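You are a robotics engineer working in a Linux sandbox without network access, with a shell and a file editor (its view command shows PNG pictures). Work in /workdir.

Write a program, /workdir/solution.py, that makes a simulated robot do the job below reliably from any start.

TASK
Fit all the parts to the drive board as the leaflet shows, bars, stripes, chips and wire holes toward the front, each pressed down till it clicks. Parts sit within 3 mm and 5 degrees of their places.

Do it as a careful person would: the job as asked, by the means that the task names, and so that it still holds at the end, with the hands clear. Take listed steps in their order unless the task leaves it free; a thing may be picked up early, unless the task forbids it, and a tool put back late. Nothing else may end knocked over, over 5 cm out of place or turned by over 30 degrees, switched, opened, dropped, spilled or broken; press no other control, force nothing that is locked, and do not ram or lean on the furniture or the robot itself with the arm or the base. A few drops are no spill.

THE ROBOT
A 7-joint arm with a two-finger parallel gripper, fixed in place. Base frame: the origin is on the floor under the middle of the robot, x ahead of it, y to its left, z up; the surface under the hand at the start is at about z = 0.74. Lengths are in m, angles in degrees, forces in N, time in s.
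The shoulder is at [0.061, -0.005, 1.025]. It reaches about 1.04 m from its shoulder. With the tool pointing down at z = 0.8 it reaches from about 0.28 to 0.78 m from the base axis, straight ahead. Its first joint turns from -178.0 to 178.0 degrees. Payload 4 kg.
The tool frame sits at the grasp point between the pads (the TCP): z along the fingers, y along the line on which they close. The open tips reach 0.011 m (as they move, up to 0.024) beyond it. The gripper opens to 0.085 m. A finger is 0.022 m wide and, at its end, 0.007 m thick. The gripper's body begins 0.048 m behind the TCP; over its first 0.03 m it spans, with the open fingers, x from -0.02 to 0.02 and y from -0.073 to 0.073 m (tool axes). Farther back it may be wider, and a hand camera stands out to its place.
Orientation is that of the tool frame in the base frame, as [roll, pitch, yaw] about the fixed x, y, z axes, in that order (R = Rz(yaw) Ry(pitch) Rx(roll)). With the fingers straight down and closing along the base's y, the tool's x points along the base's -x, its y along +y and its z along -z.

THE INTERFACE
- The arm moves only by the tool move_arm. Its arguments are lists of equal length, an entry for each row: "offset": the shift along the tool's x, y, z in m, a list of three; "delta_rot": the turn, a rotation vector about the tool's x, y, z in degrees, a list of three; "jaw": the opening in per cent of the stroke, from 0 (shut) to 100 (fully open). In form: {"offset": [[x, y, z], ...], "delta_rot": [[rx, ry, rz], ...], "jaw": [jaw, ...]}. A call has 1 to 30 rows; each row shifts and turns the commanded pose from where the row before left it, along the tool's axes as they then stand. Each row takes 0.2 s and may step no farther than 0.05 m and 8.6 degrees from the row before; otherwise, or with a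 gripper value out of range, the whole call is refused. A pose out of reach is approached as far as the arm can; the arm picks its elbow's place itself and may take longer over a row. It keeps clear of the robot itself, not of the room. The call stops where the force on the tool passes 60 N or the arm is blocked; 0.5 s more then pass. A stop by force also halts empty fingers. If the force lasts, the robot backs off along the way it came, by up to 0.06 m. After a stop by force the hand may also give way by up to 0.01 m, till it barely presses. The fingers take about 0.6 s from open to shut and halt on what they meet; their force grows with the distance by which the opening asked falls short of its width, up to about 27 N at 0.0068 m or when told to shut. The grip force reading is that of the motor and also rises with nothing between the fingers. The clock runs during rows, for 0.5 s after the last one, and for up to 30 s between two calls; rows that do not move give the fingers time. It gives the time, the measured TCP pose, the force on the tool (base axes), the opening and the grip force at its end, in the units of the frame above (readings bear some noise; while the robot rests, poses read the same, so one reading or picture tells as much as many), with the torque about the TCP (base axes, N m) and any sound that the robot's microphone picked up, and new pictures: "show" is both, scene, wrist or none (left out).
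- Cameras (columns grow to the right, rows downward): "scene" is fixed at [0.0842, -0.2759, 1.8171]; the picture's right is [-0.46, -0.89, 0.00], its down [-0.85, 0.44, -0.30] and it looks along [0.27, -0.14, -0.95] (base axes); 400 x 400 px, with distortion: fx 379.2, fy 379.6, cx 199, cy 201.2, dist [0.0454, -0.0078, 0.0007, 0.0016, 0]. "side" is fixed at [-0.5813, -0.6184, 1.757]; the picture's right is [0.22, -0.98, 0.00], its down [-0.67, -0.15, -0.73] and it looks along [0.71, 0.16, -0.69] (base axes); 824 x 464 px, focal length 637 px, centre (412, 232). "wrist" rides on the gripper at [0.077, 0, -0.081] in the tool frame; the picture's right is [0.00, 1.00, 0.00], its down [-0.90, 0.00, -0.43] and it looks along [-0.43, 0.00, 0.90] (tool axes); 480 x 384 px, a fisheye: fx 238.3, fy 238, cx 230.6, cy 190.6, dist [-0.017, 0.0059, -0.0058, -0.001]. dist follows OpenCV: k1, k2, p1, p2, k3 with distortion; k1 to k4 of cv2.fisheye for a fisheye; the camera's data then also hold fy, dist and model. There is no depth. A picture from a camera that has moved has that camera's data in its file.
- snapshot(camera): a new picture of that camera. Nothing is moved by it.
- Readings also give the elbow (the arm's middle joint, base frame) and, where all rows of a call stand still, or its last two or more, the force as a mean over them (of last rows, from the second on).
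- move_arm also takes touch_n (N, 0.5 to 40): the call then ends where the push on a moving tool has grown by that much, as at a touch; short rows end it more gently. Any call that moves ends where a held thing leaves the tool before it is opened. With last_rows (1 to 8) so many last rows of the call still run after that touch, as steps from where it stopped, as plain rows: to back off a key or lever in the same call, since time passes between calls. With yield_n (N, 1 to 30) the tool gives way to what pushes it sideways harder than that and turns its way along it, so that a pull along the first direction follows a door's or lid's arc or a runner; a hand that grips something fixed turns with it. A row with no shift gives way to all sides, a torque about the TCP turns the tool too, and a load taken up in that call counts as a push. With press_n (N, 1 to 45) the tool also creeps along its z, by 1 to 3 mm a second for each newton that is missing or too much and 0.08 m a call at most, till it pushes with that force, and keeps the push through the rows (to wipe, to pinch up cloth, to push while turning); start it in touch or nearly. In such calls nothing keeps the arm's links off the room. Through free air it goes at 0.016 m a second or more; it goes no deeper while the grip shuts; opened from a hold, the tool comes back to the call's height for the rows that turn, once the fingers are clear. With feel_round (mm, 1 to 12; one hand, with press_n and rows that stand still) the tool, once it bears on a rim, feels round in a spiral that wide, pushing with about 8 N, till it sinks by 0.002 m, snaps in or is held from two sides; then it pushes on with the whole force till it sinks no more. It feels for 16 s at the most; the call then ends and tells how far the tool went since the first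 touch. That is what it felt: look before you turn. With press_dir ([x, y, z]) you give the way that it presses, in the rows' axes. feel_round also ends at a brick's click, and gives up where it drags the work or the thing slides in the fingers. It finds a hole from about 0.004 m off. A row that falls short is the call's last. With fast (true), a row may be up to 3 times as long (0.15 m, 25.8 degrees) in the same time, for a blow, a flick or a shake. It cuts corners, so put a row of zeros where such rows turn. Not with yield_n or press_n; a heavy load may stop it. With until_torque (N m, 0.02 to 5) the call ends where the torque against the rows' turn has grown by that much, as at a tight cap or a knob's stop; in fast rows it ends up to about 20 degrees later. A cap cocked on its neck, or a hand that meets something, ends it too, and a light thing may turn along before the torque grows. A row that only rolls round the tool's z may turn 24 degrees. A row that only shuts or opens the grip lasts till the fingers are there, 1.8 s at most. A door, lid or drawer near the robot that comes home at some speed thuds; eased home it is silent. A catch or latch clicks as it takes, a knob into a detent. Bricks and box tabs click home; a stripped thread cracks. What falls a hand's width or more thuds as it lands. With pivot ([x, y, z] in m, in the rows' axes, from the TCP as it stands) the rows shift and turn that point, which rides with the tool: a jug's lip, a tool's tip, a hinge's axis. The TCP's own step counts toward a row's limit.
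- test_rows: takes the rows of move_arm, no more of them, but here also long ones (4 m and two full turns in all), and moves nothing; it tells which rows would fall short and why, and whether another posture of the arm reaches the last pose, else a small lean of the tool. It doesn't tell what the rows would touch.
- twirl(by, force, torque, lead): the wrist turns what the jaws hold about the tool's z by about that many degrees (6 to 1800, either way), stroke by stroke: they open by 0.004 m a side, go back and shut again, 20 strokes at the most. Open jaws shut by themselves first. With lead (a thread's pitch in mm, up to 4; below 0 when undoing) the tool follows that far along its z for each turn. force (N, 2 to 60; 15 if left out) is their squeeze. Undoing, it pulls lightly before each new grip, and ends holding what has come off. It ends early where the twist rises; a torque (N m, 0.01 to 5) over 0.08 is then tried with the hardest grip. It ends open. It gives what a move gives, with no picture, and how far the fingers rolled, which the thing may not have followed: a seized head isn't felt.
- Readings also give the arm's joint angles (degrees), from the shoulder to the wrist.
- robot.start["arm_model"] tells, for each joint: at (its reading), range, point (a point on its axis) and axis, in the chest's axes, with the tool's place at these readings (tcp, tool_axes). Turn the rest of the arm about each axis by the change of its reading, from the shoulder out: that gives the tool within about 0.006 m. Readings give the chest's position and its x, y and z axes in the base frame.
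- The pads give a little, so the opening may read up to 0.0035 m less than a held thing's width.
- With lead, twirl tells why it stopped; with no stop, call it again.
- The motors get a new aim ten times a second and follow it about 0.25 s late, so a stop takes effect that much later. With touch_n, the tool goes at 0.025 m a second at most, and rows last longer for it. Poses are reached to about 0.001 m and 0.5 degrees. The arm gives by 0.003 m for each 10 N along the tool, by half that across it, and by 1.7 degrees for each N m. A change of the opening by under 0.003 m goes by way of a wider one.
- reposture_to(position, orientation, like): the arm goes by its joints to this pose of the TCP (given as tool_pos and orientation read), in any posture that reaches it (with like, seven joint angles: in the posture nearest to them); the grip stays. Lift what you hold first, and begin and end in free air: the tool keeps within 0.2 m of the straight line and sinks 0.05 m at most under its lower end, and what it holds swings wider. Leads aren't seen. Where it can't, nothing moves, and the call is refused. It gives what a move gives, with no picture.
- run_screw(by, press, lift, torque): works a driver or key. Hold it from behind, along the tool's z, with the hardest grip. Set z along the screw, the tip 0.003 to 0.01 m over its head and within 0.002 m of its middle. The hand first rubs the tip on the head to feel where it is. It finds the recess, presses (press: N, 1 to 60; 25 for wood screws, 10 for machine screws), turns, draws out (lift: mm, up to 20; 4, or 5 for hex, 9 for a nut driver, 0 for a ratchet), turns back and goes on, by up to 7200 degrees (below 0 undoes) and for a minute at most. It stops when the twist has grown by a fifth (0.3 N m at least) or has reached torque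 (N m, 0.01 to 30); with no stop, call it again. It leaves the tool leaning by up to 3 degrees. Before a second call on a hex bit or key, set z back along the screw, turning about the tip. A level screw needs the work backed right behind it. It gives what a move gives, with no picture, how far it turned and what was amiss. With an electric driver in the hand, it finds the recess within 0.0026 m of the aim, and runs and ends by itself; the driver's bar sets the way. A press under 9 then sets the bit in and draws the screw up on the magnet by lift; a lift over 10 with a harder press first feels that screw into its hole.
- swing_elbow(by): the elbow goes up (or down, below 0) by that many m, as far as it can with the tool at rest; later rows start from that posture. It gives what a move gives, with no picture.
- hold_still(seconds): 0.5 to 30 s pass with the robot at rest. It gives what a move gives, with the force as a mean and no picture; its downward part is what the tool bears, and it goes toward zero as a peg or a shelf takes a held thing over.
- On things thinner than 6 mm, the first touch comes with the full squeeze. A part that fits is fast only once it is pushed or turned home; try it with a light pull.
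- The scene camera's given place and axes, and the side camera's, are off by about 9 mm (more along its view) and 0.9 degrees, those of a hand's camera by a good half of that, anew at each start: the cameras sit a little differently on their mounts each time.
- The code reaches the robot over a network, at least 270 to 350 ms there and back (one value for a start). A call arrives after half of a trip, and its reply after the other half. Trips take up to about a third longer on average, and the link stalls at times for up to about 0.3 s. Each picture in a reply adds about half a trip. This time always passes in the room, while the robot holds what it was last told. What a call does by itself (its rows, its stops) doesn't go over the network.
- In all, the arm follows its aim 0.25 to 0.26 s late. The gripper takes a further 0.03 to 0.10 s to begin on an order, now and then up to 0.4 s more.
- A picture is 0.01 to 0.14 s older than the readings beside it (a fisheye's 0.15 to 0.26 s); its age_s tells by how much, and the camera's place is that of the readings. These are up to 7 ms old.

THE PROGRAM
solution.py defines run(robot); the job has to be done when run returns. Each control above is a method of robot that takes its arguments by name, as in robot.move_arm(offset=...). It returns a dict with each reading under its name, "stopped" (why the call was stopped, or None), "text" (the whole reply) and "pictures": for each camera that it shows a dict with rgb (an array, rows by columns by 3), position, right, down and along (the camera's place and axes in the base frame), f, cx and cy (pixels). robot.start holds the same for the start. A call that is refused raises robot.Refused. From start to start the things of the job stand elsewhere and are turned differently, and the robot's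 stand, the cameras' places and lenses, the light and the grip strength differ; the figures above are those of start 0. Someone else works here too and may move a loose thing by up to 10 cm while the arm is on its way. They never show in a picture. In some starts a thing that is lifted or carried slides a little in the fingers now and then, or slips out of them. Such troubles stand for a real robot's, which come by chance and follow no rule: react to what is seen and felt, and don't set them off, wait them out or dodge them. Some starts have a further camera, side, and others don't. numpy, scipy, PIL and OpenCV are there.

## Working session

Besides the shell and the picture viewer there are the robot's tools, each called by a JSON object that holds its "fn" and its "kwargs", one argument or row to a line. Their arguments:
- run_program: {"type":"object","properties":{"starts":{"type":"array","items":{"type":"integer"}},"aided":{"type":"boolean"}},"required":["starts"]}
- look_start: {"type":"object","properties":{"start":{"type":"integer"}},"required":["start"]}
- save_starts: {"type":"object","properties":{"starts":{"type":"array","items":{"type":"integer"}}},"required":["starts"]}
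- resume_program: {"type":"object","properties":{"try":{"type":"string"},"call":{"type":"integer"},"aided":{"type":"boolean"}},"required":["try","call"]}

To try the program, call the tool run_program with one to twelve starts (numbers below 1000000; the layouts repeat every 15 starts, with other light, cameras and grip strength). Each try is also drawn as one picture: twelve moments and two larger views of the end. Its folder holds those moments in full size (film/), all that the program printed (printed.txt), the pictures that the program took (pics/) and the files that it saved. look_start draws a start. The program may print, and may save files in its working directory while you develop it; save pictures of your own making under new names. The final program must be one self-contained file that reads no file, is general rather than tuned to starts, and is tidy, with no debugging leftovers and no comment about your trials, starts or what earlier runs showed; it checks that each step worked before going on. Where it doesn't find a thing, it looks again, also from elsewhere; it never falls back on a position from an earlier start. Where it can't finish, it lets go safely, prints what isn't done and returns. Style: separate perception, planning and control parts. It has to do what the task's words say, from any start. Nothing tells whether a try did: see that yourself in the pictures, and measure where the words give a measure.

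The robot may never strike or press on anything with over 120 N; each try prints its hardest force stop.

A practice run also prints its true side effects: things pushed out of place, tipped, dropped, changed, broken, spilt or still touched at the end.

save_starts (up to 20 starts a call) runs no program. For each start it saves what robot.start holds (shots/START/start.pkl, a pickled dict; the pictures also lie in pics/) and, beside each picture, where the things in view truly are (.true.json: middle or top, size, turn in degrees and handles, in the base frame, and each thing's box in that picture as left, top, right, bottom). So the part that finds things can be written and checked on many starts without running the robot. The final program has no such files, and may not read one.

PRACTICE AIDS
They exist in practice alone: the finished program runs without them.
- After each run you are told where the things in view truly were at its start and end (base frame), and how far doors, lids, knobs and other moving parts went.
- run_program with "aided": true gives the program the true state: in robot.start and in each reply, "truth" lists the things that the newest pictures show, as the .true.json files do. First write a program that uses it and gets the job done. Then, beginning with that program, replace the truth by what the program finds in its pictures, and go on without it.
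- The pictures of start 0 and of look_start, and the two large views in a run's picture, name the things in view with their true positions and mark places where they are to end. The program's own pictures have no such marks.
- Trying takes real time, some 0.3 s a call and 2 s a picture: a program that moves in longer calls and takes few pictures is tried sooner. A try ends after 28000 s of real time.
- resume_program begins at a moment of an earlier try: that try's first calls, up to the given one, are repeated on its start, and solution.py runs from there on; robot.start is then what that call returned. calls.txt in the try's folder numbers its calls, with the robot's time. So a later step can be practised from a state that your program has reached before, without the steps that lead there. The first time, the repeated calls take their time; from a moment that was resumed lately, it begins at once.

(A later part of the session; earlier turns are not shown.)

```bash
cd /workdir/dev/src && cat 00_head.py 10_geometry.py 20_catalogue.py
```

```text
"""Fits the nineteen parts of the drive board in the order of its leaflet.

The file has five sections: geometry, the catalogue of things, perception,
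planning and control. Poses are 4 x 4 matrices in the base frame, lengths are
in metres (in the catalogue in millimetres) and angles are in degrees.
"""
import dataclasses
import functools
import itertools
from dataclasses import dataclass, field

import cv2
import numpy as np
from scipy import ndimage
from scipy.spatial import ConvexHull
from scipy.spatial.transform import Rotation


# =============================================================================
# Geometry
# =============================================================================

MM = 0.001
X, Y, Z = np.eye(3)


def unit(v):
    v = np.asarray(v, float)
    return v / (np.linalg.norm(v, axis=-1, keepdims=True) + 1e-12)


def turn(axis, degrees):
    return Rotation.from_rotvec(unit(axis) * np.radians(degrees)).as_matrix()


def turns(axis, degrees):
    """The rotations about one axis by an array of angles."""
    cross = np.cross(np.eye(3), axis)
    angles = np.radians(degrees)[..., None, None]
    return np.eye(3) + np.sin(angles) * cross + (1 - np.cos(angles)) * (cross @ cross)


def rotvec(matrix):
    return Rotation.from_matrix(matrix).as_rotvec(degrees=True)


def frame(rotation=None, origin=(0, 0, 0)):
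    pose = np.eye(4)
    if rotation is not None:
        pose[:3, :3] = rotation
    pose[:3, 3] = origin
    return pose


def inverse(pose):
    return frame(pose[:3, :3].T, -pose[:3, 3] @ pose[:3, :3])


def carry(pose, points):
    """The points, given in the pose's own axes, in the outer frame."""
    return np.asarray(points) @ pose[:3, :3].T + pose[:3, 3]


def shifted(pose, by):
    return frame(pose[:3, :3], pose[:3, 3] + by)


def nudged(pose, twist, about):
    """The pose moved by a twist (shift, rotation vector in radians) about a point."""
    rotation = Rotation.from_rotvec(twist[3:]).as_matrix()
    return frame(rotation @ pose[:3, :3], about + rotation @ (pose[:3, 3] - about) + twist[:3])


def between(start, end, share):
    rotation = Rotation.from_rotvec(share * rotvec(start[:3, :3].T @ end[:3, :3]), degrees=True)
    return frame(start[:3, :3] @ rotation.as_matrix(), start[:3, 3] + share * (end[:3, 3] - start[:3, 3]))


def apart(a, b):
    """The distance and the angle between two poses."""
    return np.linalg.norm(a[:3, 3] - b[:3, 3]), np.linalg.norm(rotvec(a[:3, :3].T @ b[:3, :3]))


def heading(v):
    return np.degrees(np.arctan2(v[1], v[0]))


def angle_between(a, b):
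    return np.degrees(np.arccos(np.clip(unit(a) @ unit(b), -1, 1)))


def aligning(a, b):
    """The least rotation that brings one direction onto another."""
    axis = np.cross(a, b)
    return turn(axis if np.linalg.norm(axis) > 1e-6 else np.cross(a, (0.6, 0.48, 0.64)), angle_between(a, b))


def sphere_points(count):
    index = np.arange(count) + 0.5
    z = 1 - 2 * index / count
    around = np.pi * (1 + 5 ** 0.5) * index
    return np.stack([np.sqrt(1 - z * z) * np.cos(around), np.sqrt(1 - z * z) * np.sin(around), z], 1)


class Solid:
    """A convex prism of one material.

    A mark is a solid of which only one face counts. A black or white mark is told by
    its contrast with what is round it rather than by its colour.
    """

    def __init__(self, outline, low, high, material, axis=2, smooth=False, mark=None):
        self.material, self.smooth, self.mark = material, smooth, mark
        self.contrast = 0 if mark is None else {"black": 1, "white": -1}.get(material, 0)
        count = len(outline)
        rings = [np.roll(np.c_[outline, np.full(count, level)], axis + 1, 1) * MM for level in (low, high)]
        self.corners = np.vstack(rings)
        self.centre = self.corners.mean(0)
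        self.radius = np.linalg.norm(self.corners - self.centre, axis=1).max()
        ring = np.arange(count)
        after = (ring + 1) % count
        self.faces = [[i, j, j + count, i + count] for i, j in zip(ring, after)]
        self.faces += [list(ring[::-1]), list(ring + count)]
        first = np.array([self.corners[face[:3]] for face in self.faces])
        self.normals = unit(np.cross(first[:, 1] - first[:, 0], first[:, 2] - first[:, 1]) / MM ** 2)
        self.offsets = np.sum(self.normals * first[:, 0], 1)
        self.edges = [(i, j, i, count, False) for i, j in zip(ring, after)]
        self.edges += [(i + count, j + count, i, count + 1, False) for i, j in zip(ring, after)]
        self.edges += [(j, j + count, i, j, smooth) for i, j in zip(ring, after)]

    def depth_inside(self, points):
        return -(points @ self.normals.T - self.offsets).max(-1)

    def entry(self, origins, directions, shrink=0.0):
        """How far each ray runs till it enters (infinity for a miss), and by which face."""
        slope = directions @ self.normals.T
        room = self.offsets - shrink - origins @ self.normals.T
        reach = room / np.where(np.abs(slope) < 1e-9, 1e-9, slope)
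        inward = np.where(slope <= -1e-9, reach, -np.inf)
        near = inward.max(-1)
        far = np.where(slope <= -1e-9, np.inf, reach).min(-1)
        return np.where((near < far) & (far > 0), near, np.inf), inward.argmax(-1)


def span(size):
    return (-size / 2, size / 2) if np.isscalar(size) else size


def box(x, y, z, material, at=(0, 0), mark=None):
    """A box from ranges (low, high), or from sizes about the middle."""
    (x0, x1), (y0, y1) = np.add(span(x), at[0]), np.add(span(y), at[1])
    return Solid([(x0, y0), (x1, y0), (x1, y1), (x0, y1)], *span(z), material, mark=mark)


def rod(radius, along, material, at=(0, 0), axis=2, sides=24, mark=None):
    around = (np.arange(sides) + 0.5) * 2 * np.pi / sides
    outline = radius * np.stack([np.cos(around), np.sin(around)], 1) + at
    return Solid(outline, *span(along), material, axis, smooth=True, mark=mark)


class Shape:
    """A rigid thing made of solids, with points along its edges and on its faces."""

    def __init__(self, solids, spacing=1.5):
        self.solids = solids
        self.bodies = [solid for solid in solids if solid.mark is None]
        self.corners = np.vstack([solid.corners for solid in self.bodies])
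        self.low, self.high = self.corners.min(0), self.corners.max(0)
        self.middle = (self.low + self.high) / 2
        self.radius = np.linalg.norm(self.corners - self.middle, axis=1).max()
        self.centres = np.array([solid.centre for solid in self.bodies])
        self.reaches = np.array([solid.radius for solid in self.bodies]) + MM
        self.materials = sorted({solid.material for solid in solids})
        self.spacing = spacing * MM
        self.contrasts = np.array([solid.contrast for solid in solids])
        self.marks = np.array([np.zeros(3) if solid.mark is None else solid.mark for solid in solids])

    def blocks(self, points, toward, shrink=0.1 * MM, length=np.inf):
        """Whether the shape stands in the rays, so long, that start at the points."""
        points, toward = np.broadcast_arrays(points, toward)
        first = np.full(points.shape[:-1], np.inf)
        lines = self.centres - points[..., None, :]
        ahead = np.maximum(np.einsum("...sk,...k->...s", lines, toward), 0)
        near = np.einsum("...sk,...sk->...s", lines, lines) - ahead ** 2 < self.reaches ** 2
        for index in np.flatnonzero(near.reshape(-1, len(self.bodies)).any(0)):
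            rays = near[..., index]
            first[rays] = np.minimum(first[rays], self.bodies[index].entry(points[rays], toward[rays], shrink)[0])
        return first < length

    def cast(self, origin, directions):
        """The distance to the first solid on each ray, that solid's index and its normal."""
        distance = np.full(len(directions), np.inf)
        index = np.full(len(directions), -1)
        normal = np.zeros((len(directions), 3))
        for number, solid in enumerate(self.solids):
            centre = solid.centre - origin
            near = np.flatnonzero(centre @ centre - (directions @ centre) ** 2 < solid.radius ** 2)
            if not len(near):
                continue
            reach, face = solid.entry(origin, directions[near])
            first = (reach < distance[near]) & (reach > 0)
            near = near[first]
            distance[near], index[near], normal[near] = reach[first], number, solid.normals[face[first]]
        return distance, index, normal

    def edges(self):
        """Points on the edges: place, direction, the two faces' normals, smoothness, solid."""
        rows = []
        for number, solid in enumerate(self.solids):
            for i, j, a, b, smooth in solid.edges:
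                normals = solid.normals[[a, b]]
                if solid.mark is not None and (normals @ solid.mark).max() < 0.9:
                    continue
                start, line = solid.corners[i], solid.corners[j] - solid.corners[i]
                length = np.linalg.norm(line)
                if length < 1.2 * MM:
                    continue
                margin = 0 if solid.smooth and not smooth else min(0.7 * MM / length, 0.4)
                count = max(1, round(length * (1 - 2 * margin) / self.spacing))
                for share in margin + (1 - 2 * margin) * (np.arange(count) + 0.5) / count:
                    rows.append((start + share * line, line / length, *normals, smooth, number))
        return [np.array(column) for column in zip(*rows)]

    def surface(self, spacing):
        """Points on the outer faces: place, normal, area and index of the material."""
        rows, solids = [], [solid for solid in self.solids if not solid.contrast]
        for solid in solids:
            for face, normal in zip(solid.faces, solid.normals):
                if solid.mark is not None and normal @ solid.mark < 0.9:
                    continue
                points, area = face_points(solid.corners[face], spacing)
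                free = np.ones(len(points), bool)
                for other in solids:
                    if other is not solid:
                        free &= other.depth_inside(points + normal * 0.02 * MM) < 0
                rows += [(point, normal, area, self.materials.index(solid.material)) for point in points[free]]
        return [np.array(column) for column in zip(*rows)]


def face_points(corners, spacing):
    """Evenly spread points on a rectangle or a regular polygon, and the area of each."""
    if len(corners) == 4:
        u, v = corners[1] - corners[0], corners[3] - corners[0]
        counts = [max(1, round(np.linalg.norm(side) / spacing)) for side in (u, v)]
        a, b = np.meshgrid(*[(np.arange(count) + 0.5) / count for count in counts])
        points = corners[0] + a.reshape(-1, 1) * u + b.reshape(-1, 1) * v
        return points, np.linalg.norm(np.cross(u, v)) / len(points)
    centre = corners.mean(0)
    u = corners[0] - centre
    v = np.cross(unit(np.cross(u, corners[1] - centre)), u)
    area = np.pi * u @ u
    count = max(1, round(area / spacing ** 2))
    index = np.arange(count)
    radius, around = np.sqrt((index + 0.5 * (count > 1)) / count), index * 2.39996
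    return centre + np.outer(radius * np.cos(around), u) + np.outer(radius * np.sin(around), v), area / count



# =============================================================================
# Catalogue: the parts, the board, the leaflet's order and the hand
# =============================================================================
# A part's origin is the middle of its body's underside, its front is -y and
# its pins point along -z. The board's origin is on the bench under its middle.

BENCH = 0.74


def on_top(x, y, level, material, at=(0, 0)):
    return box(x, y, (level - 0.05, level + 0.05), material, at, mark=Z)


def on_front(x, level, z, material, at=0):
    return box(x, (level - 0.05, level + 0.05), z, material, (at, 0), mark=-Y)


@dataclass(eq=False)
class Kind:
    """A kind of part. Its first solid is its body, which looks alike in so many turns about z."""
    name: str
    solids: list
    symmetric: bool = False
    alike: int = 2
    spacing: float = 1.5

    def __post_init__(self):
        self.shape = Shape(self.solids, self.spacing)
        self.pin_length, self.height = -self.shape.low[2], self.shape.high[2]
        self.material = self.solids[0].material
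        self.ribbed = self.material == "ribs"
        self.hub = self.shape.middle if self.ribbed else self.solids[0].centre

    def twins(self, pose):
        """The poses in which the body fills the same room, or its ribs fall on each other."""
        yaws = np.arange(0, 180 if self.symmetric else 360, 360 / self.alike)
        rolls, shifts = ((0, 90, 180, 270), (0, -6.4, 6.4)) if self.ribbed else ((0, 180), (0,))
        rotations = [turn(X, roll) @ turn(Z, yaw) for roll in rolls for yaw in yaws]
        return [pose @ frame(rotation, self.hub - rotation @ self.hub + shift * MM * X)
                for shift in shifts for rotation in rotations]

    def rests(self):
        """The ways in which it can rest on a level: the direction that is up, and the tilt that tips it."""
        hull = ConvexHull(self.shape.corners)
        rests = []
        for plane in np.unique(hull.equations.round(5), axis=0):
            foot = self.shape.corners[np.abs(self.shape.corners @ plane[:3] + plane[3]) < 0.05 * MM]
            outline = ((foot - self.hub) @ aligning(plane[:3], Z).T)[:, :2] / MM
            inside = cv2.pointPolygonTest(cv2.convexHull(np.float32(outline)), (0, 0), True) * MM
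            if inside > 0:
                rests.append((-unit(plane[:3]), heading((-(self.hub @ plane[:3] + plane[3]), inside))))
        return rests


ALONG_X, ALONG_Y, ROUND = (4, 0.8), (0.8, 4), (1.6, 1.6)
FILM_PINS = [((x, 0), ROUND) for x in (-12, 12)]
FUSE_PINS = [((x, 0), (8, 1)) for x in (-8, 8)]
RELAY_PINS = [((-6, -5.5), ALONG_X), ((6, -5.5), ALONG_X), ((-6, 5.5), ALONG_X), ((6, 5.5), ALONG_Y)]
INDUCTOR_PINS = [((x, y), ROUND) for x in (-11, 11) for y in (-6, 6)]
MODULE_PINS = [((x, y), ALONG_X if y < 0 else ALONG_Y) for x in (-12, 12) for y in (-6, 6)]
CAN_PINS = [((-5, 0), ALONG_Y), ((5, 0), ALONG_X)]
TRANSFORMER_PINS = [(at, ROUND) for at in ((-15, -12), (15, -12), (-9, 12), (9, 12))]


def pins(layout, length=7):
    return [box(*size, (-length, 0), "metal", at) for at, size in layout]


def fuse(colour):
    return Kind(f"{colour} fuse", [box(28.2, 8.2, (0, 22), colour), *pins(FUSE_PINS, 11)], symmetric=True)


def connector(ways):
    solids = [box(7.62 * ways + 1.8, 15, (0, 16), "green"), box(7.62 * ways - 3, 6.8, (-8, 0), "green")]
    for x in 7.62 * (np.arange(ways) - (ways - 1) / 2):
        solids += [on_front(4.5, -7.5, (4, 9.8), "black", x), on_top(3, 3, 16, "white", (x, 0))]
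    return Kind(f"{ways}-way connector", solids)


def card(colour, material):
    solids = [box(40, 1.6, (3.5, 40), material), box(40, 7, (0, 3.5), "black"), box(36, 1.6, (-7, 0), "metal"),
              box((-14, 2), (-2.6, -0.8), (8.7, 24.5), "black"), box((5.6, 16.4), (-3.6, -0.8), (11.5, 16.5), "metal")]
    return Kind(f"{colour} card", solids)


def heat_sink():
    solids = [box(1.6, 28, (4, 23), "ribs", (x, 0)) for x in np.linspace(-12.8, 12.8, 5)]
    solids += [box(1.6, 28, (-5, 23), "mirror", (x, 0)) for x in (-19.2, 19.2)]
    solids += [box(36.8, 1.6, (-5, 0), "mirror", (0, y)) for y in (-13.2, 13.2)]
    solids += [box(36.8, 28, (0, 4), "mirror"), on_top(36.8, 27, 4, "ribs")]
    for x in np.linspace(-19.2, 19.2, 7):
        solids += [on_top(1.6, 28, 23, "white", (x, 0)), on_front(1.6, -14, (4, 23), "white", x),
                   box(1.6, (13.95, 14.05), (4, 23), "white", (x, 0), mark=Y)]
    return Kind("heat sink", solids, symmetric=True, spacing=2.5)


FILM = Kind("film capacitor", [box(32, 15, (0, 24), "yellow"), *pins(FILM_PINS)], symmetric=True)
RELAY = Kind("relay", [box(22, 22, (0, 24), "black"), on_top(19, 19, 24, "print"),
                       on_top(18, 3, 24.05, "white", (0, -7.6)), *pins(RELAY_PINS)], alike=4)
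INDUCTOR = Kind("ring inductor", [rod(14.2, 11, "copper", (17.3, 0), axis=1), box(32, 20, (0, 3), "black"),
                                  *pins(INDUCTOR_PINS)], symmetric=True)
MODULE = Kind("power module", [box(36, 24, (0, 18), "beige"), on_top(30, 3, 18, "black", (0, -8.5)),
                               *pins(MODULE_PINS)])
CAN = Kind("round capacitor", [rod(12.5, (0, 40), "brown"), rod(9.7, (39.95, 40.05), "metal", mark=Z),
                               box(10, (-12.3, -9.5), (0.5, 40.1), "white"), on_front(10, -12.55, (1, 39), "white"),
                               *pins(CAN_PINS)], alike=36)
TRANSFORMER = Kind("transformer", [box(42.4, 36.6, (0, 23), "navy"), box(31, 25, (23, 31.2), "navy"),
                                   on_top(31, 25, 31.2, "label"), on_top(26, 3, 31.25, "black", (0, -8.6)),
                                   *pins(TRANSFORMER_PINS)])


@dataclass(eq=False)
class Seat:
    """Where the leaflet puts a part, with the size and colour of the socket under it."""
    kind: Kind
    at: tuple
    socket: tuple = None
    material: str = "white"
    holes: list = ()

    @property
    def pose(self):
        return frame(None, np.multiply(self.at, MM))

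    def solids(self):
        if self.socket is None:
            return []
        place, top = self.at[:2], self.at[2]
        holes = [on_top(*np.add(size, 1), top, "black", np.add(place, at)) for at, size in self.holes]
        return [box(*self.socket, (26.4, top), self.material, place), *holes]


LEAFLET_ORDER = [
    *[Seat(FILM, (x, 0, 33.8), (34.4, 17.4), "white", FILM_PINS) for x in (18, 62)],
    *[Seat(fuse(colour), (x, -54, 37.7), (33, 12.8), "black", FUSE_PINS)
      for colour, x in (("red", 18), ("blue", 60), ("orange", 102))],
    *[Seat(connector(ways), (x, -54, 34.7), (7.62 * ways + 3.4, 14.9), "green", [((0, 0), (7.62 * ways - 4.5, 6.6))])
      for ways, x in ((3, -110), (2, -72), (4, -30))],
    *[Seat(RELAY, (x, -4, 33.8), (24.4, 24.4), "white", RELAY_PINS) for x in (-108, -68, -28)],
    Seat(card("red", "maroon"), (108, 12, 33.8), (41.6, 8.9), "black"),
    Seat(card("purple", "purple"), (108, -19, 33.8), (41.6, 8.9), "black"),
    Seat(INDUCTOR, (-44, 52, 33.8), (34.4, 22.4), "white", INDUCTOR_PINS),
    Seat(MODULE, (102, 55, 33.8), (36.4, 24.4), "white", MODULE_PINS),
    Seat(heat_sink(), (102, 55, 51.8)),
    *[Seat(CAN, (x, 52, 33.8), (26.4, 26.4), "white", CAN_PINS) for x in (5, 48)],
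    Seat(TRANSFORMER, (-102, 50, 33.8), (44.4, 38.4), "white", TRANSFORMER_PINS),
]

BOARD = Shape([box(304, 188, (0, 8.2), "metal"), box(267, 160, (8.2, 26.4), "laminate"),
               box((133.4, 150), 161, (8.2, 27), "metal"), box((-150, -133.4), 161, (8.2, 27), "metal"),
               *[solid for seat in LEAFLET_ORDER for solid in seat.solids()]], spacing=2.5)

TRAY_TOP, POCKET_DEPTH = 18, 11
TRAY_POCKETS = {
    "left": [(-60, 62.3, 15.6, 5.4), (0, 62.3, 29.4, 17.4), (60, 62.3, 25.1, 15.1), (-60, 0, 27.4, 3.4),
             (0, 0, 39, 3.4), (60, 0, 17.4, 16.4), (-60, -62.1, 17.4, 16.4), (0, -62.1, 25.6, 3.2),
             (60, -62.1, 28.9, 8.4)],
    "right": [(50.2, 58.5, 33.4, 27.4), (-60, 18.3, 39, 3.4), (0, 18.3, 15.6, 5.4), (-60, -27.8, 25.6, 3.2),
              (0, -27.8, 17.4, 16.4), (60, -27.8, 27.4, 3.4), (-60, -74, 13.7, 8.4), (0, -74, 25.6, 3.2),
              (60, -74, 21.4, 8.4)],
}
TRAYS = {side: Shape([box(179.6, 195.6, (0, TRAY_TOP), "foam"),
                      *[on_top(x, y, TRAY_TOP, "black", at) for *at, x, y in pockets]], spacing=3)
         for side, pockets in TRAY_POCKETS.items()}

LEAFLET = Shape([Solid([(0, 0), (200, 0), (146, 262)], -212, 212, "clutter", axis=0)], spacing=6)
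UNCHARTED = Shape([box(1300, 840, (0, 60), "clutter"),
                   Solid([(150, 0), (420, 0), (420, 330), (320, 330)], -650, 650, "clutter", axis=0)])


STROKE = 0.085
WRIST = Shape([Solid([(-85, 39), (-130, 39), (-130, 110), (-96, 100), (-78, 78)], -22, 22, "black", axis=1),
               box((-70, 0), 90, (-190, -140), "white"), rod(48, (-360, -150), "white", sides=12)], spacing=20)


def finger_reach(opening):
    """How far the finger tips stand beyond the TCP."""
    return -0.033 + np.sqrt(0.0575 ** 2 - (opening / 2 - 0.0055) ** 2)


def link(start, end, thickness, width):
    """A bar of the hand between two points (y, z), as wide as given along x."""
    along = unit(np.subtract(end, start)) * thickness / 2
    side = np.array([-along[1], along[0]])
    start, end = start - along, end + along
    return Solid([start - side, end - side, end + side, start + side], *span(width), "black", axis=0)


@functools.lru_cache(256)
def hand_shape(opening):
    """The gripper in the tool frame; the two pads come first."""
    half, tip = opening / 2 / MM, finger_reach(opening) / MM
    joint = np.array([half + 7.7, tip - 44.5])
    elbow = joint + (18, -6.5)
    swing = np.arctan2(joint[0] - 13.2, joint[1] + 77.5) - np.arctan2(37, 44) + np.arctan2(31.5, -4.1)
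    crank = (30.6, -83.5) + 31.8 * np.array([np.sin(swing), np.cos(swing)])
    solids = [box(22, sorted((side * half, side * (half + 7.5))), (tip - 38, tip), "black") for side in (-1, 1)]
    rib = np.array([(7, -40), (15, -40), (12, -10), (7, -7.5)]) + (half, tip)
    root = np.array([13.2, -77.5])
    for mirror in ((-1, 1), (1, 1)):
        solids += [Solid((rib * mirror)[::mirror[0]], -7, 7, "black", axis=0),
                   link(joint * mirror, elbow * mirror, 12, 27),
                   link(root * mirror, joint * mirror, 12, 28),
                   link(root * mirror, (0.33 * root + 0.67 * joint) * mirror, 13, 39),
                   link(crank * mirror, elbow * mirror, 13, 27)]
    solids += [box(64, 85, (-100, -59), "black"), rod(39, (-150, -70), "black", sides=12)]
    return Shape(solids)
```

```bash
cd /workdir/dev/src && cat 30_views.py 35_board.py 40_colour.py
```

```text
# =============================================================================
# Perception: pictures and edges
# =============================================================================


class View:
    """A picture with its camera; pose holds the axes right, down and along."""

    def __init__(self, picture, tool=None, opening=None):
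        self.rgb = np.asarray(picture["rgb"], np.float32)
        axes = np.stack([picture["right"], picture["down"], picture["along"]], 1)
        self.given = frame(Rotation.from_matrix(axes).as_matrix(), picture["position"])
        self.pose = self.given
        self.focal = np.array([picture["f"], picture.get("fy", picture["f"])])
        self.centre = np.array([picture["cx"], picture["cy"]])
        self.dist = np.asarray(picture.get("dist", np.zeros(5)), float)
        self.fisheye = picture.get("model") == "fisheye"
        self.tool, self.opening = tool, opening
        self.gain = np.ones(3)

    @property
    def eye(self):
        return self.pose[:3, 3]

    @property
    def hand(self):
        return [] if self.tool is None else [(hand_shape(round(self.opening, 3)), self.tool)]

    def project(self, points):
        """Pixels (column, row) of points; far outside the picture for those not in front."""
        x, y, z = np.moveaxis((points - self.eye) @ self.pose[:3, :3], -1, 0)
        k = self.dist
        if self.fisheye:
            radius = np.hypot(x, y) + 1e-12
            angle = np.arctan2(radius, z)
            a2 = np.minimum(angle, 1.3) ** 2
            scale = angle * (1 + a2 * (k[0] + a2 * (k[1] + a2 * (k[2] + a2 * k[3])))) / radius
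            x, y = x * scale, y * scale
        else:
            x, y = np.clip(x / np.maximum(z, 1e-6), -2, 2), np.clip(y / np.maximum(z, 1e-6), -2, 2)
            r2 = x * x + y * y
            scale = 1 + r2 * (k[0] + r2 * (k[1] + r2 * k[4]))
            x, y = (x * scale + 2 * k[2] * x * y + k[3] * (r2 + 2 * x * x),
                    y * scale + 2 * k[3] * x * y + k[2] * (r2 + 2 * y * y))
        return np.stack([x, y], -1) * self.focal + self.centre

    def rays(self, pixels):
        matrix = np.array([[self.focal[0], 0, self.centre[0]], [0, self.focal[1], self.centre[1]], [0, 0, 1]])
        undistort = cv2.fisheye.undistortPoints if self.fisheye else cv2.undistortPoints
        flat = undistort(np.reshape(pixels, (-1, 1, 2)).astype(float), matrix, self.dist)[:, 0]
        return (unit(np.c_[flat, np.ones(len(flat))]) @ self.pose[:3, :3].T).reshape(*np.shape(pixels)[:-1], 3)

    def contains(self, pixels, margin=2):
        rows, columns = self.rgb.shape[:2]
        inside = (pixels >= margin).all(-1) & (pixels <= np.array([columns, rows]) - 1 - margin).all(-1)
        if self.fisheye:
            inside &= np.linalg.norm((pixels - self.centre) / self.focal, axis=-1) < 1.0
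        return inside

    def shows(self, points, others=()):
        """Whether points lie in the picture and neither behind the hand nor behind other things."""
        visible = self.contains(self.project(points))
        for shape, pose in [*self.hand, *others]:
            local = carry(inverse(pose), points[visible])
            sight = carry(inverse(pose), self.eye) - local
            length = np.linalg.norm(sight, axis=-1)
            visible[visible] = ~shape.blocks(local + 0.5 * MM * unit(sight), unit(sight), -0.3 * MM, length)
        return visible

    def sample(self, pixels, image=None, interpolation=cv2.INTER_CUBIC):
        """The picture (or another image) at pixels given as rows x columns x 2."""
        pixels = pixels.astype(np.float32)
        return cv2.remap(self.rgb if image is None else image, pixels[..., 0], pixels[..., 1],
                         interpolation, borderMode=cv2.BORDER_REPLICATE)


@dataclass
class EdgeMatches:
    """For points on a shape's edges: how far along `across` the picture has the edge."""
    points: np.ndarray
    across: np.ndarray
    offset: np.ndarray
    pixel: np.ndarray
    strength: np.ndarray
    outline: np.ndarray = None
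    index: np.ndarray = None

    def rows(self, about):
        """How each offset changes with a twist of the shape about a point."""
        return np.c_[self.across, np.cross(self.points - about, self.across)]

    def weights(self, scale, offset=None):
        """Robust weights (1 / m^2), with the scale of outliers in pixels."""
        miss = (self.offset if offset is None else offset) / self.pixel
        return self.strength / (1 + (miss / scale) ** 2) ** 2 / (0.5 * self.pixel) ** 2


def facing_edges(shape, eye):
    """The indices of the edge points seen from a place in the shape's own frame, and which are outline."""
    points, _, first, second, smooth, number = shape.edges
    toward = unit(eye - points)
    a, b = np.sum(first * toward, 1), np.sum(second * toward, 1)
    mark = shape.marks[number]
    plain = ~mark.any(1)
    outline = plain & (a * b < 0)
    crease = plain & (np.minimum(a, b) > 0.2) & ~smooth
    index = np.flatnonzero(outline | crease | (np.sum(mark * toward, 1) > 0.3))
    index = index[~shape.blocks(points[index], toward[index])]
    return index, outline[index]


def visible_edges(view, shape, pose, others=()):
    """Like facing_edges, without the points that the hand or other (shape, pose) pairs hide."""
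    index, outline = facing_edges(shape, carry(inverse(pose), view.eye))
    seen = view.shows(carry(pose, shape.edges[0][index]), others)
    return index[seen], outline[seen]


def match_edges(view, shape, pose, reach, seen):
    """Looks across each visible edge, up to reach pixels, for the step in colour."""
    index, outline = seen
    points = carry(pose, shape.edges[0][index])
    along = shape.edges[1][index] @ pose[:3, :3].T
    sight = points - view.eye
    across = np.cross(along, unit(sight))
    slant = np.linalg.norm(across, axis=1)
    across = unit(across)
    outward = (shape.edges[2][index] + shape.edges[3][index]) @ pose[:3, :3].T
    across *= np.where(np.sum(across * outward, 1) < 0, -1, 1)[:, None]
    pixel = np.linalg.norm(sight, axis=1) / view.focal[0]
    if not len(index):
        return EdgeMatches(points, across, pixel, pixel, pixel, outline, index)
    step = 0.25
    steps = np.arange(-reach - 1.5, reach + 1.51, step)
    origin = view.project(points)
    out = view.project(points + across * pixel[:, None]) - origin
    side = unit(view.project(points + along * pixel[:, None]) - origin)
    line = origin[:, None] + steps[:, None] * out[:, None]
    profile = sum(view.sample(line + k * side[:, None]) for k in (-0.8, 0, 0.8)) / 3
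    change = ndimage.gaussian_filter1d(profile, 0.45 / step, axis=1, order=1, mode="nearest") / step
    grey = change.mean(-1)
    size = np.sqrt(grey ** 2 + 4 * np.mean((change - grey[..., None]) ** 2, -1))
    contrast = size / (0.035 * profile.mean(-1) + 2.5)
    peak = np.zeros(size.shape, bool)
    peak[:, 1:-1] = (size[:, 1:-1] >= size[:, :-2]) & (size[:, 1:-1] > size[:, 2:])
    peak &= (np.abs(steps) <= reach) & (grey * shape.contrasts[shape.edges[5][index], None] >= 0)
    merit = peak * np.minimum(contrast, 3) * np.exp(-(steps / reach) ** 2)
    best = np.clip(merit.argmax(1), 1, len(steps) - 2)
    row = np.arange(len(best))
    before, top, after = (size[row, best + k] for k in (-1, 0, 1))
    place = steps[best] + step * np.clip(0.5 * (before - after) / np.minimum(before - 2 * top + after, -1e-6), -1, 1)
    strength = np.clip(contrast[row, best] - 0.4, 0, 1) * (merit[row, best] > 0) * np.clip(slant * 1.3, 0, 1)
    return EdgeMatches(points, across, place * pixel, pixel, strength, outline, index)



# =============================================================================
# Perception: the board and the hand camera's mount
# =============================================================================


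def plane_grid(half_x, half_y, cell, level=0.0):
    """Points of a level plane, laid out like a picture from above."""
    x, y = np.meshgrid(np.arange(-half_x, half_x + cell / 2, cell), np.arange(half_y, -half_y - cell / 2, -cell))
    return np.stack([x, y, np.full(x.shape, level)], -1)


@functools.lru_cache
def board_pattern(cell):
    """The empty board from above, in rough colours."""
    paint = {"laminate": (70, 125, 80), "green": (55, 110, 60), "white": (200, 200, 180),
             "metal": (190, 190, 175), "black": (55, 55, 55)}
    colours = np.float32([paint[solid.material] for solid in BOARD.solids] + [(95, 120, 130)])
    grid = plane_grid(0.156, 0.096, cell, 0.03)
    eye = 5 * Z
    index = BOARD.cast(eye, unit(grid.reshape(-1, 3) - eye))[1]
    return cv2.GaussianBlur(colours[index].reshape(grid.shape), (0, 0), 0.8)


def match_board(view, middle, half, yaws, cell=3 * MM):
    """The board pose that fits the picture best within a square, and the likeness (up to 1)."""
    pattern = board_pattern(cell)
    grid = plane_grid(half + 0.156, half + 0.096, cell, 0.03)
    best = (-1.0, None)
    for yaw in yaws:
        plane = frame(turn(Z, yaw), (*middle[:2], BENCH))
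        likeness = cv2.matchTemplate(view.sample(view.project(carry(plane, grid))), pattern, cv2.TM_CCOEFF_NORMED)
        _, peak, _, (column, row) = cv2.minMaxLoc(likeness)
        if peak > best[0]:
            at = grid[row + pattern.shape[0] // 2, column + pattern.shape[1] // 2] * (1, 1, 0)
            best = (peak, plane @ frame(None, at))
    return best[1], best[0]


def locate_board(view, middle, half):
    """Searches all turns coarsely, then finely round the best."""
    pose, _ = match_board(view, middle, half, range(0, 360, 4), cell=6 * MM)
    return match_board(view, pose[:3, 3], 0.018, heading(pose[:3, 0]) + np.arange(-4, 4.1, 0.5))


def match_sockets(view, board, reach, cell=0.8 * MM):
    """Finds the white sockets' tops up to reach pixels away; each counts as two edges."""
    found = []
    for top in (solid.corners[4:] for solid in BOARD.bodies if solid.material == "white"):
        if not view.shows(carry(board, top)).all():
            continue
        middle = carry(board, top.mean(0))
        pixel = np.linalg.norm(middle - view.eye) / view.focal[0]
        pattern = np.pad(np.ones(np.int32(np.ptp(top, axis=0)[1::-1] / cell + 0.5), np.float32), 5)
        half = (np.array(pattern.shape[::-1]) - 1 + 2 * round(reach * pixel / cell)) * cell / 2
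        grid = carry(board, top.mean(0) + plane_grid(*half, cell))
        likeness = cv2.matchTemplate(view.sample(view.project(grid)).min(-1), pattern, cv2.TM_CCOEFF_NORMED)
        _, peak, _, (column, row) = cv2.minMaxLoc(likeness)
        shift = grid[row:row + pattern.shape[0], column:column + pattern.shape[1]].mean((0, 1)) - middle
        first = unit(np.cross(middle - view.eye, board[:3, 0]))
        for across in (first, unit(np.cross(middle - view.eye, first))):
            found.append((middle, across, across @ shift, pixel, np.clip(3 * peak - 1, 0, 1)))
    columns = [np.array(column) for column in zip(*found)] or [np.zeros((0, 3))] * 2 + [np.zeros(0)] * 3
    return EdgeMatches(*columns)


def match_board_edges(view, board, reach, others=()):
    return match_edges(view, BOARD, board, reach, visible_edges(view, BOARD, board, others))


def solve_edges(blocks, stiffness, pull, reach):
    """Robust least squares over (matches, rows) blocks, with a spring on each unknown."""
    change = np.zeros(len(stiffness))
    for scale in (reach, reach / 2, reach / 3):
        normal, right = np.diag(stiffness), stiffness * pull
        for matches, rows in blocks:
            weighted = rows.T * matches.weights(max(scale, 0.6), matches.offset - rows @ change)
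            normal, right = normal + weighted @ rows, right + weighted @ matches.offset
        change = np.linalg.solve(normal, right)
    return change


def edge_share(matches):
    """The share of the edge points that the pictures confirm."""
    found = [each.strength * (np.abs(each.offset) < 0.8 * each.pixel) for each in matches]
    return np.concatenate(found).sum() / (sum(map(len, found)) + 10)


def calibrate(views, board, mount):
    """Fits the board's pose and the camera's mount to the board's edges.

    The mount is the camera's true pose in its given pose. Each view may also be a little
    off by itself. Returns the two poses and the share of edges that were confirmed.
    """
    spread = [0.05, 0.05, 0.0001, 0.0001, 0.0001, 0.2] + [0.006] * 3 + [0.012] * 3
    spread += ([0.35 * MM] * 3 + [0.001] * 3) * len(views)
    moved = np.zeros(len(spread))
    for match, reach in [(match_sockets, r) for r in (20, 10, 6)] + [(match_board_edges, r) for r in (2.5, 2, 1.5, 1.5)]:
        blocks = []
        for number, view in enumerate(views):
            own = slice(12 + 6 * number, 18 + 6 * number)
            view.pose = view.given @ mount
            view.pose = nudged(view.pose, moved[own], view.eye)
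            matches = match(view, board, reach)
            rows = np.zeros((len(matches.offset), len(spread)))
            rows[:, :6], rows[:, own] = matches.rows(board[:3, 3]), -matches.rows(view.eye)
            rows[:, 6:12] = rows[:, own] @ np.kron(np.eye(2), view.pose[:3, :3])
            blocks.append((matches, rows))
        change = solve_edges(blocks, np.power(spread, -2.0), -moved, reach)
        moved += change
        board = nudged(board, change[:6], board[:3, 3])
        mount = mount @ nudged(np.eye(4), change[6:12], np.zeros(3))
    return levelled(board), mount, edge_share([matches for matches, _ in blocks])


def levelled(pose):
    """The nearest pose that stands flat on the bench."""
    return frame(turn(Z, heading(pose[:3, 0])), (*pose[:2, 3], BENCH))


# =============================================================================
# Perception: colours
# =============================================================================
# Pictures are balanced so that the bench has its listed colour. A paint is a
# colour in full light, the deepest usual shade, the share of glare, how much
# it mirrors the bench and the tolerance of its hue.

PAINTS = {
    "bench": ((101, 126, 135), 0.45, 0.02, 0.4, 0.026),
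    "foam": ((83, 89, 87), 0.4, 0.02, 0.15, 0.026),
    "laminate": ((38, 93, 57), 0.6, 0.9, 0.15, 0.035),
    "metal": ((214, 224, 206), 0.26, 0.35, 0.25, 0.037),
    "white": ((207, 213, 191), 0.35, 0.1, 0.5, 0.03),
    "beige": ((186, 202, 186), 0.27, 0.1, 0.3, 0.028),
    "black": ((47, 54, 51), 0.15, 0.3, 0.2, 0.045),
    "yellow": ((230, 207, 60), 0.25, 0.1, 0.5, 0.035),
    "red": ((172, 55, 41), 0.35, 0.6, 0.25, 0.04),
    "orange": ((209, 123, 38), 0.35, 0.3, 0.45, 0.04),
    "blue": ((46, 93, 165), 0.35, 0.4, 0.5, 0.035),
    "green": ((65, 144, 84), 0.28, 0.8, 0.2, 0.035),
    "navy": ((35, 70, 135), 0.25, 0.4, 0.25, 0.04),
    "brown": ((62, 45, 34), 0.24, 0.2, 0.35, 0.04),
    "maroon": ((105, 38, 30), 0.18, 0.7, 0.12, 0.04),
    "purple": ((70, 50, 97), 0.17, 0.6, 0.15, 0.035),
    "wire": ((125, 80, 36), 0.3, 0.9, 0.05, 0.07),
}
BLENDS = {"copper": {"wire": 0.9, "beige": 0.05, "black": 0.05}, "print": {"black": 0.6, "metal": 0.4},
          "label": {"white": 0.8, "print": 0.2}, "anything": {}, "clutter": {},
          "mirror": {"metal": 0.5, "bench": 0.15, "laminate": 0.1, "foam": 0.1, "black": 0.15}, "ribs": {"mirror": 1}}
MATERIALS = [*PAINTS, *BLENDS]
NEUTRAL, BOUNCE, SUNNY, VIVID, GRAIN = (0.97, 1, 0.98), 0.35, 0.35, 0.06, 1.2
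SURROUNDINGS = {"bench": 0.55, "foam": 0.2, "laminate": 0.25}
TONE_LOW, TONE_STEP, TONE_BINS = np.array([2.0, -1.6, -1.6]), np.array([0.08, 0.04, 0.04]), (52, 88, 80)


def tone(rgb):
    """Brightness and two hue axes, all logarithmic."""
    level = np.log(np.maximum(rgb, 0) + 10)
    return np.stack([level.mean(-1), level[..., 0] - level[..., 1], level[..., 2] - level[..., 1]], -1)


def tone_bin(rgb):
    index = np.int32((tone(rgb) - TONE_LOW) / TONE_STEP)
    return np.ravel_multi_index(tuple(np.moveaxis(index, -1, 0)), TONE_BINS, mode="clip")


def paint_density(colour, shade, glare, mirror, tolerance, count=40000):
    """How a paint's tones spread with light and glare, with the surface nearby, and from camera to camera."""
    random = np.random.default_rng(0)
    sunny, glaring, dimming, shining, mirroring = random.random((5, count, 1))
    near = np.array([PAINTS[name][0] for name in random.choice(list(SURROUNDINGS), 100, p=list(SURROUNDINGS.values()))])
    near = np.resize(near, (count, 3))
    light = np.where(sunny < SUNNY, 0.75, shade) ** dimming
    sources = (light * colour * (near / near[:, 1:2]) ** (BOUNCE * (1 - light)),
               light * NEUTRAL * 25 * 8 ** shining * (glaring < glare), near * mirror * mirroring)
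    rgb = sum(source ** 2.2 for source in sources) ** (1 / 2.2)
    grey = rgb.mean(1, keepdims=True)
    rgb = grey + (rgb - grey) * random.normal(1, VIVID, (count, 1)) + random.normal(0, GRAIN, (count, 3))
    counts = np.float32(np.bincount(tone_bin(np.minimum(rgb, 270)), minlength=np.prod(TONE_BINS)).reshape(TONE_BINS))
    spread = np.array([0.1, tolerance, tolerance]) / TONE_STEP
    return sum(share / count * ndimage.gaussian_filter(counts, width * spread, truncate=3).ravel()
               for share, width in ((0.85, 1), (0.15, 3)))


@functools.lru_cache
def densities():
    """For each material and tone, how much likelier the tone is than on an unknown thing."""
    table = np.zeros((len(MATERIALS), np.prod(TONE_BINS)), np.float32)
    rows, painted = dict(zip(MATERIALS, table)), table[:len(PAINTS)]
    for name, paint in PAINTS.items():
        rows[name] += paint_density(*paint) * 20000
    for name, shares in BLENDS.items():
        rows[name] += sum(share * rows[other] for other, share in shares.items())
    rows["anything"] += painted[2:].mean(0) + 1
    rows["clutter"] += painted.max(0)
    return table


def first_hits(eye, rays, things):
    """For each ray, the distance to the bench or the nearest (shape, pose) and the material there."""
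    depth = (BENCH - eye[2]) / np.minimum(rays[:, 2], -1e-3)
    material = np.full(len(rays), MATERIALS.index("bench"))
    for shape, pose in things:
        centre = carry(pose, shape.middle) - eye
        near = np.flatnonzero(centre @ centre - np.maximum(rays @ centre, 0) ** 2 < shape.radius ** 2)
        if len(near):
            distance, solid, _ = shape.cast(carry(inverse(pose), eye), rays[near] @ pose[:3, :3])
            first = distance < depth[near]
            depth[near[first]] = distance[first]
            material[near[first]] = np.array([MATERIALS.index(each.material) for each in shape.solids])[solid[first]]
    return depth, material


def balance(view, board, things):
    """Scales the picture's colours so that the bare bench gets its listed colour."""
    points = carry(board, plane_grid(0.52, 0.3, 0.008).reshape(-1, 3))
    points = points[view.shows(points)]
    points = points[first_hits(view.eye, unit(points - view.eye), things)[1] == MATERIALS.index("bench")]
    if len(points) > 30:
        colours = view.sample(view.project(points)[None])[0]
        grey = colours.sum(1)
        usual = colours[(grey >= np.percentile(grey, 40)) & (grey <= np.percentile(grey, 80))]
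        view.gain = PAINTS["bench"][0] / np.median(usual, 0)
```

```bash
cd /workdir/dev/src && cat 45_furniture.py 55_scene.py
```

```text
# =============================================================================
# Perception: the trays, the leaflet and other things on the bench
# =============================================================================

MAP_HALF, MAP_CELL = (0.66, 0.42), 4 * MM


def material_map(views, board, material, level):
    """A map round the board: each view's chance that a level plane shows the material (NaN: not seen)."""
    grid = carry(board, plane_grid(*MAP_HALF, MAP_CELL, level))
    maps = []
    for view in views:
        tones = tone_bin(view.sample(view.project(grid)) * view.gain)
        own, other = (densities()[MATERIALS.index(name), tones] for name in (material, "anything"))
        seen = view.shows(grid.reshape(-1, 3)).reshape(own.shape) & (np.linalg.norm(grid - view.eye, axis=-1) < 0.55)
        maps.append(np.ma.array(own / (own + other), mask=~seen))
    return np.ma.stack(maps)


def match_rectangle(image, size, allowed, yaws):
    """The pose in the board's frame of the rectangle that is highest inside and lowest round it."""
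    grid = plane_grid(*MAP_HALF, MAP_CELL)
    reach = MAP_CELL * round((np.hypot(*size) / 2 + 0.02) / MAP_CELL)
    best = (-np.inf, None)
    for yaw in yaws:
        beyond = (np.abs(plane_grid(reach, reach, MAP_CELL) @ turn(Z, yaw))[..., :2] - np.divide(size, 2)).max(-1)
        kernel = np.clip(-beyond / MAP_CELL, -1, 1) * (np.abs(beyond) < 0.02)
        response = cv2.filter2D(np.float32(image), -1, np.float32(kernel / np.abs(kernel).sum()))
        at = np.unravel_index(np.argmax(np.where(allowed(grid[..., 0], grid[..., 1]), response, -np.inf)), image.shape)
        if response[at] > best[0]:
            best = (response[at], frame(turn(Z, yaw), grid[at]))
    return best[1]


def fit_edges(views, shape, pose, spread, reaches, others=(), axes=np.eye(3)):
    """Fits a pose to the shape's edges; spread is how far it may shift along and turn about each of the axes."""
    moved, twists = np.zeros(6), np.kron(np.eye(2), axes)
    for reach in reaches:
        about = carry(pose, shape.middle)
        found = [match_edges(view, shape, pose, reach, visible_edges(view, shape, pose, others)) for view in views]
        change = solve_edges([(each, each.rows(about) @ twists) for each in found], np.power(spread, -2.0), -moved, reach)
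        moved += change
        pose = nudged(pose, twists @ change, about)
    return pose, found


ON_BENCH = (0.01, 0.01, 1e-5, 1e-5, 1e-5, 0.1)


def locate_trays(views, board):
    """The poses of the trays on the two sides of the board."""
    foam = material_map(views, board, "foam", TRAY_TOP * MM).mean(0).filled(0)
    poses = {}
    for side, sign in (("left", -1), ("right", 1)):
        size = (TRAYS[side].high - TRAYS[side].low)[:2]
        pose = board @ match_rectangle(foam, size, lambda x, y: (sign * x > 0.2) & (np.abs(y) < 0.2), range(-30, 31, 2))
        near = [view for view in views if np.linalg.norm(view.eye - pose[:3, 3]) < 0.45]
        poses[side] = levelled(fit_edges(near, TRAYS[side], pose, ON_BENCH, (4, 3, 2, 1.5))[0])
    return poses


def locate_tall_things(views, board):
    """The leaflet and whatever else covers a large stretch of the bench behind the board."""
    covered = 1 - material_map(views, board, "bench", 0).max(0).filled(1)
    size = (LEAFLET.high - LEAFLET.low)[:2]
    pose = board @ match_rectangle(covered, size, lambda x, y: (y > 0.2) & (np.abs(x) < 0.25), range(-20, 21))
    pose = levelled(fit_edges(views, LEAFLET, pose @ frame(None, -LEAFLET.middle * (1, 1, 0)), ON_BENCH, (6, 4, 3, 2))[0])
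    things = [(LEAFLET, pose)]
    grid = plane_grid(*MAP_HALF, MAP_CELL)
    beside = np.abs(carry(inverse(pose) @ board, grid)[..., 0]) > size[0] / 2 + 0.1
    blots = cv2.morphologyEx(np.uint8((covered > 0.7) & beside & (grid[..., 1] > 0.14)), cv2.MORPH_OPEN, np.ones((14, 14)))
    labels, count = ndimage.label(blots)
    for label in range(1, count + 1):
        outline = cv2.convexHull(np.float32(grid[labels == label][:, :2] / MM))[:, 0]
        things.append((Shape([Solid(cv2.approxPolyDP(outline, 4, True)[:, 0], 0, 330, "clutter")]), board))
    return things


class Terrain:
    """The height of what stands on the bench, on a millimetre grid round the board."""

    SIZE = np.int32(np.multiply(MAP_HALF, 2000)) + 1

    def __init__(self, board, heights=None):
        self.board, self.spread = board, {}
        self.heights = np.zeros(self.SIZE[::-1], np.float32) if heights is None else heights

    def adding(self, things):
        heights = self.heights.copy()
        for shape, pose in things:
            pose = inverse(self.board) @ pose
            for solid in shape.solids:
                corners = (carry(pose, solid.corners)[:, :2] + MAP_HALF) / MM
                low, high = (np.clip(np.int32(end), 0, self.SIZE) for end in (corners.min(0), corners.max(0) + 2))
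                for row in range(low[1], high[1], 100):
                    x, y = np.meshgrid(np.arange(low[0], high[0]), np.arange(row, min(row + 100, high[1])))
                    starts = np.stack([x * MM - MAP_HALF[0], y * MM - MAP_HALF[1], np.ones(x.shape)], -1)
                    top = 1 - solid.entry(carry(inverse(pose), starts), -pose[2, :3])[0]
                    if solid.mark is None:
                        heights[y, x] = np.maximum(heights[y, x], top)
                    elif shape in TRAYS.values():
                        heights[y, x] -= np.isfinite(top) * POCKET_DEPTH * MM
        return Terrain(self.board, heights)

    def widened(self, margin):
        if margin not in self.spread:
            disc = cv2.getStructuringElement(cv2.MORPH_ELLIPSE if abs(margin) < 5 else cv2.MORPH_RECT,
                                             (2 * abs(margin) + 1,) * 2)
            self.spread[margin] = (cv2.dilate if margin > 0 else cv2.erode)(self.heights, disc)
        return self.spread[margin]

    def clearance(self, points, margin=0):
        """How high points are over the terrain, widened by a margin in millimetres (below 0: narrowed)."""
        local = carry(inverse(self.board), points)
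        x, y = (np.clip(np.int32((local[..., k] + MAP_HALF[k]) / MM + 0.5), 0, self.SIZE[k] - 1) for k in (0, 1))
        return local[..., 2] - self.widened(margin)[y, x]

    def lowest(self, poses, points, margin):
        """For each pose, the least clearance of the points that it carries."""
        if not len(poses):
            return np.zeros(0)
        grid = frame(np.diag([1 / MM, 1 / MM, 1]), (*np.divide(MAP_HALF, MM), 0)) @ inverse(self.board)
        x, y, z = np.float32((grid @ poses)[:, :3].swapaxes(0, 1)) @ np.float32([*points.T, np.ones(len(points))])
        return (z - cv2.remap(self.widened(margin), x, y, cv2.INTER_NEAREST, borderMode=cv2.BORDER_REPLICATE)).min(1)


@dataclass
class Scene:
    """What is known to be where."""
    board: np.ndarray
    trays: dict = field(default_factory=dict)
    tall: list = field(default_factory=list)
    bare: np.ndarray = None
    loose: list = field(default_factory=list)
    fitted: list = field(default_factory=list)
    ground: Terrain = None

    def __post_init__(self):
        if self.ground is None:
            guesses = [(UNCHARTED, self.board)]
            self.ground = Terrain(self.board).adding(self.furniture + guesses)

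    @property
    def furniture(self):
        return [(BOARD, self.board), *[(TRAYS[side], pose) for side, pose in self.trays.items()], *self.tall]

    def parts(self, without=()):
        return ([(seat.kind.shape, self.board @ seat.pose) for seat in self.fitted]
                + [(part.kind.shape, part.pose) for part in self.loose if part not in without])

    def things(self, without=()):
        return self.furniture + self.parts(without)

    def terrain(self, without=()):
        return self.ground.adding(self.parts(without))

    def map_furniture(self, views):
        for view in views:
            balance(view, self.board, self.furniture)
        self.trays, self.tall = locate_trays(views, self.board), locate_tall_things(views, self.board)
        for view in views:
            balance(view, self.board, self.furniture)
        self.ground = Terrain(self.board).adding(self.furniture)
        bench = material_map(views, self.board, "bench", 0).max(0).filled(0) > 0.5
        self.bare = ndimage.binary_erosion(ndimage.binary_closing(bench, iterations=8), iterations=12)
```

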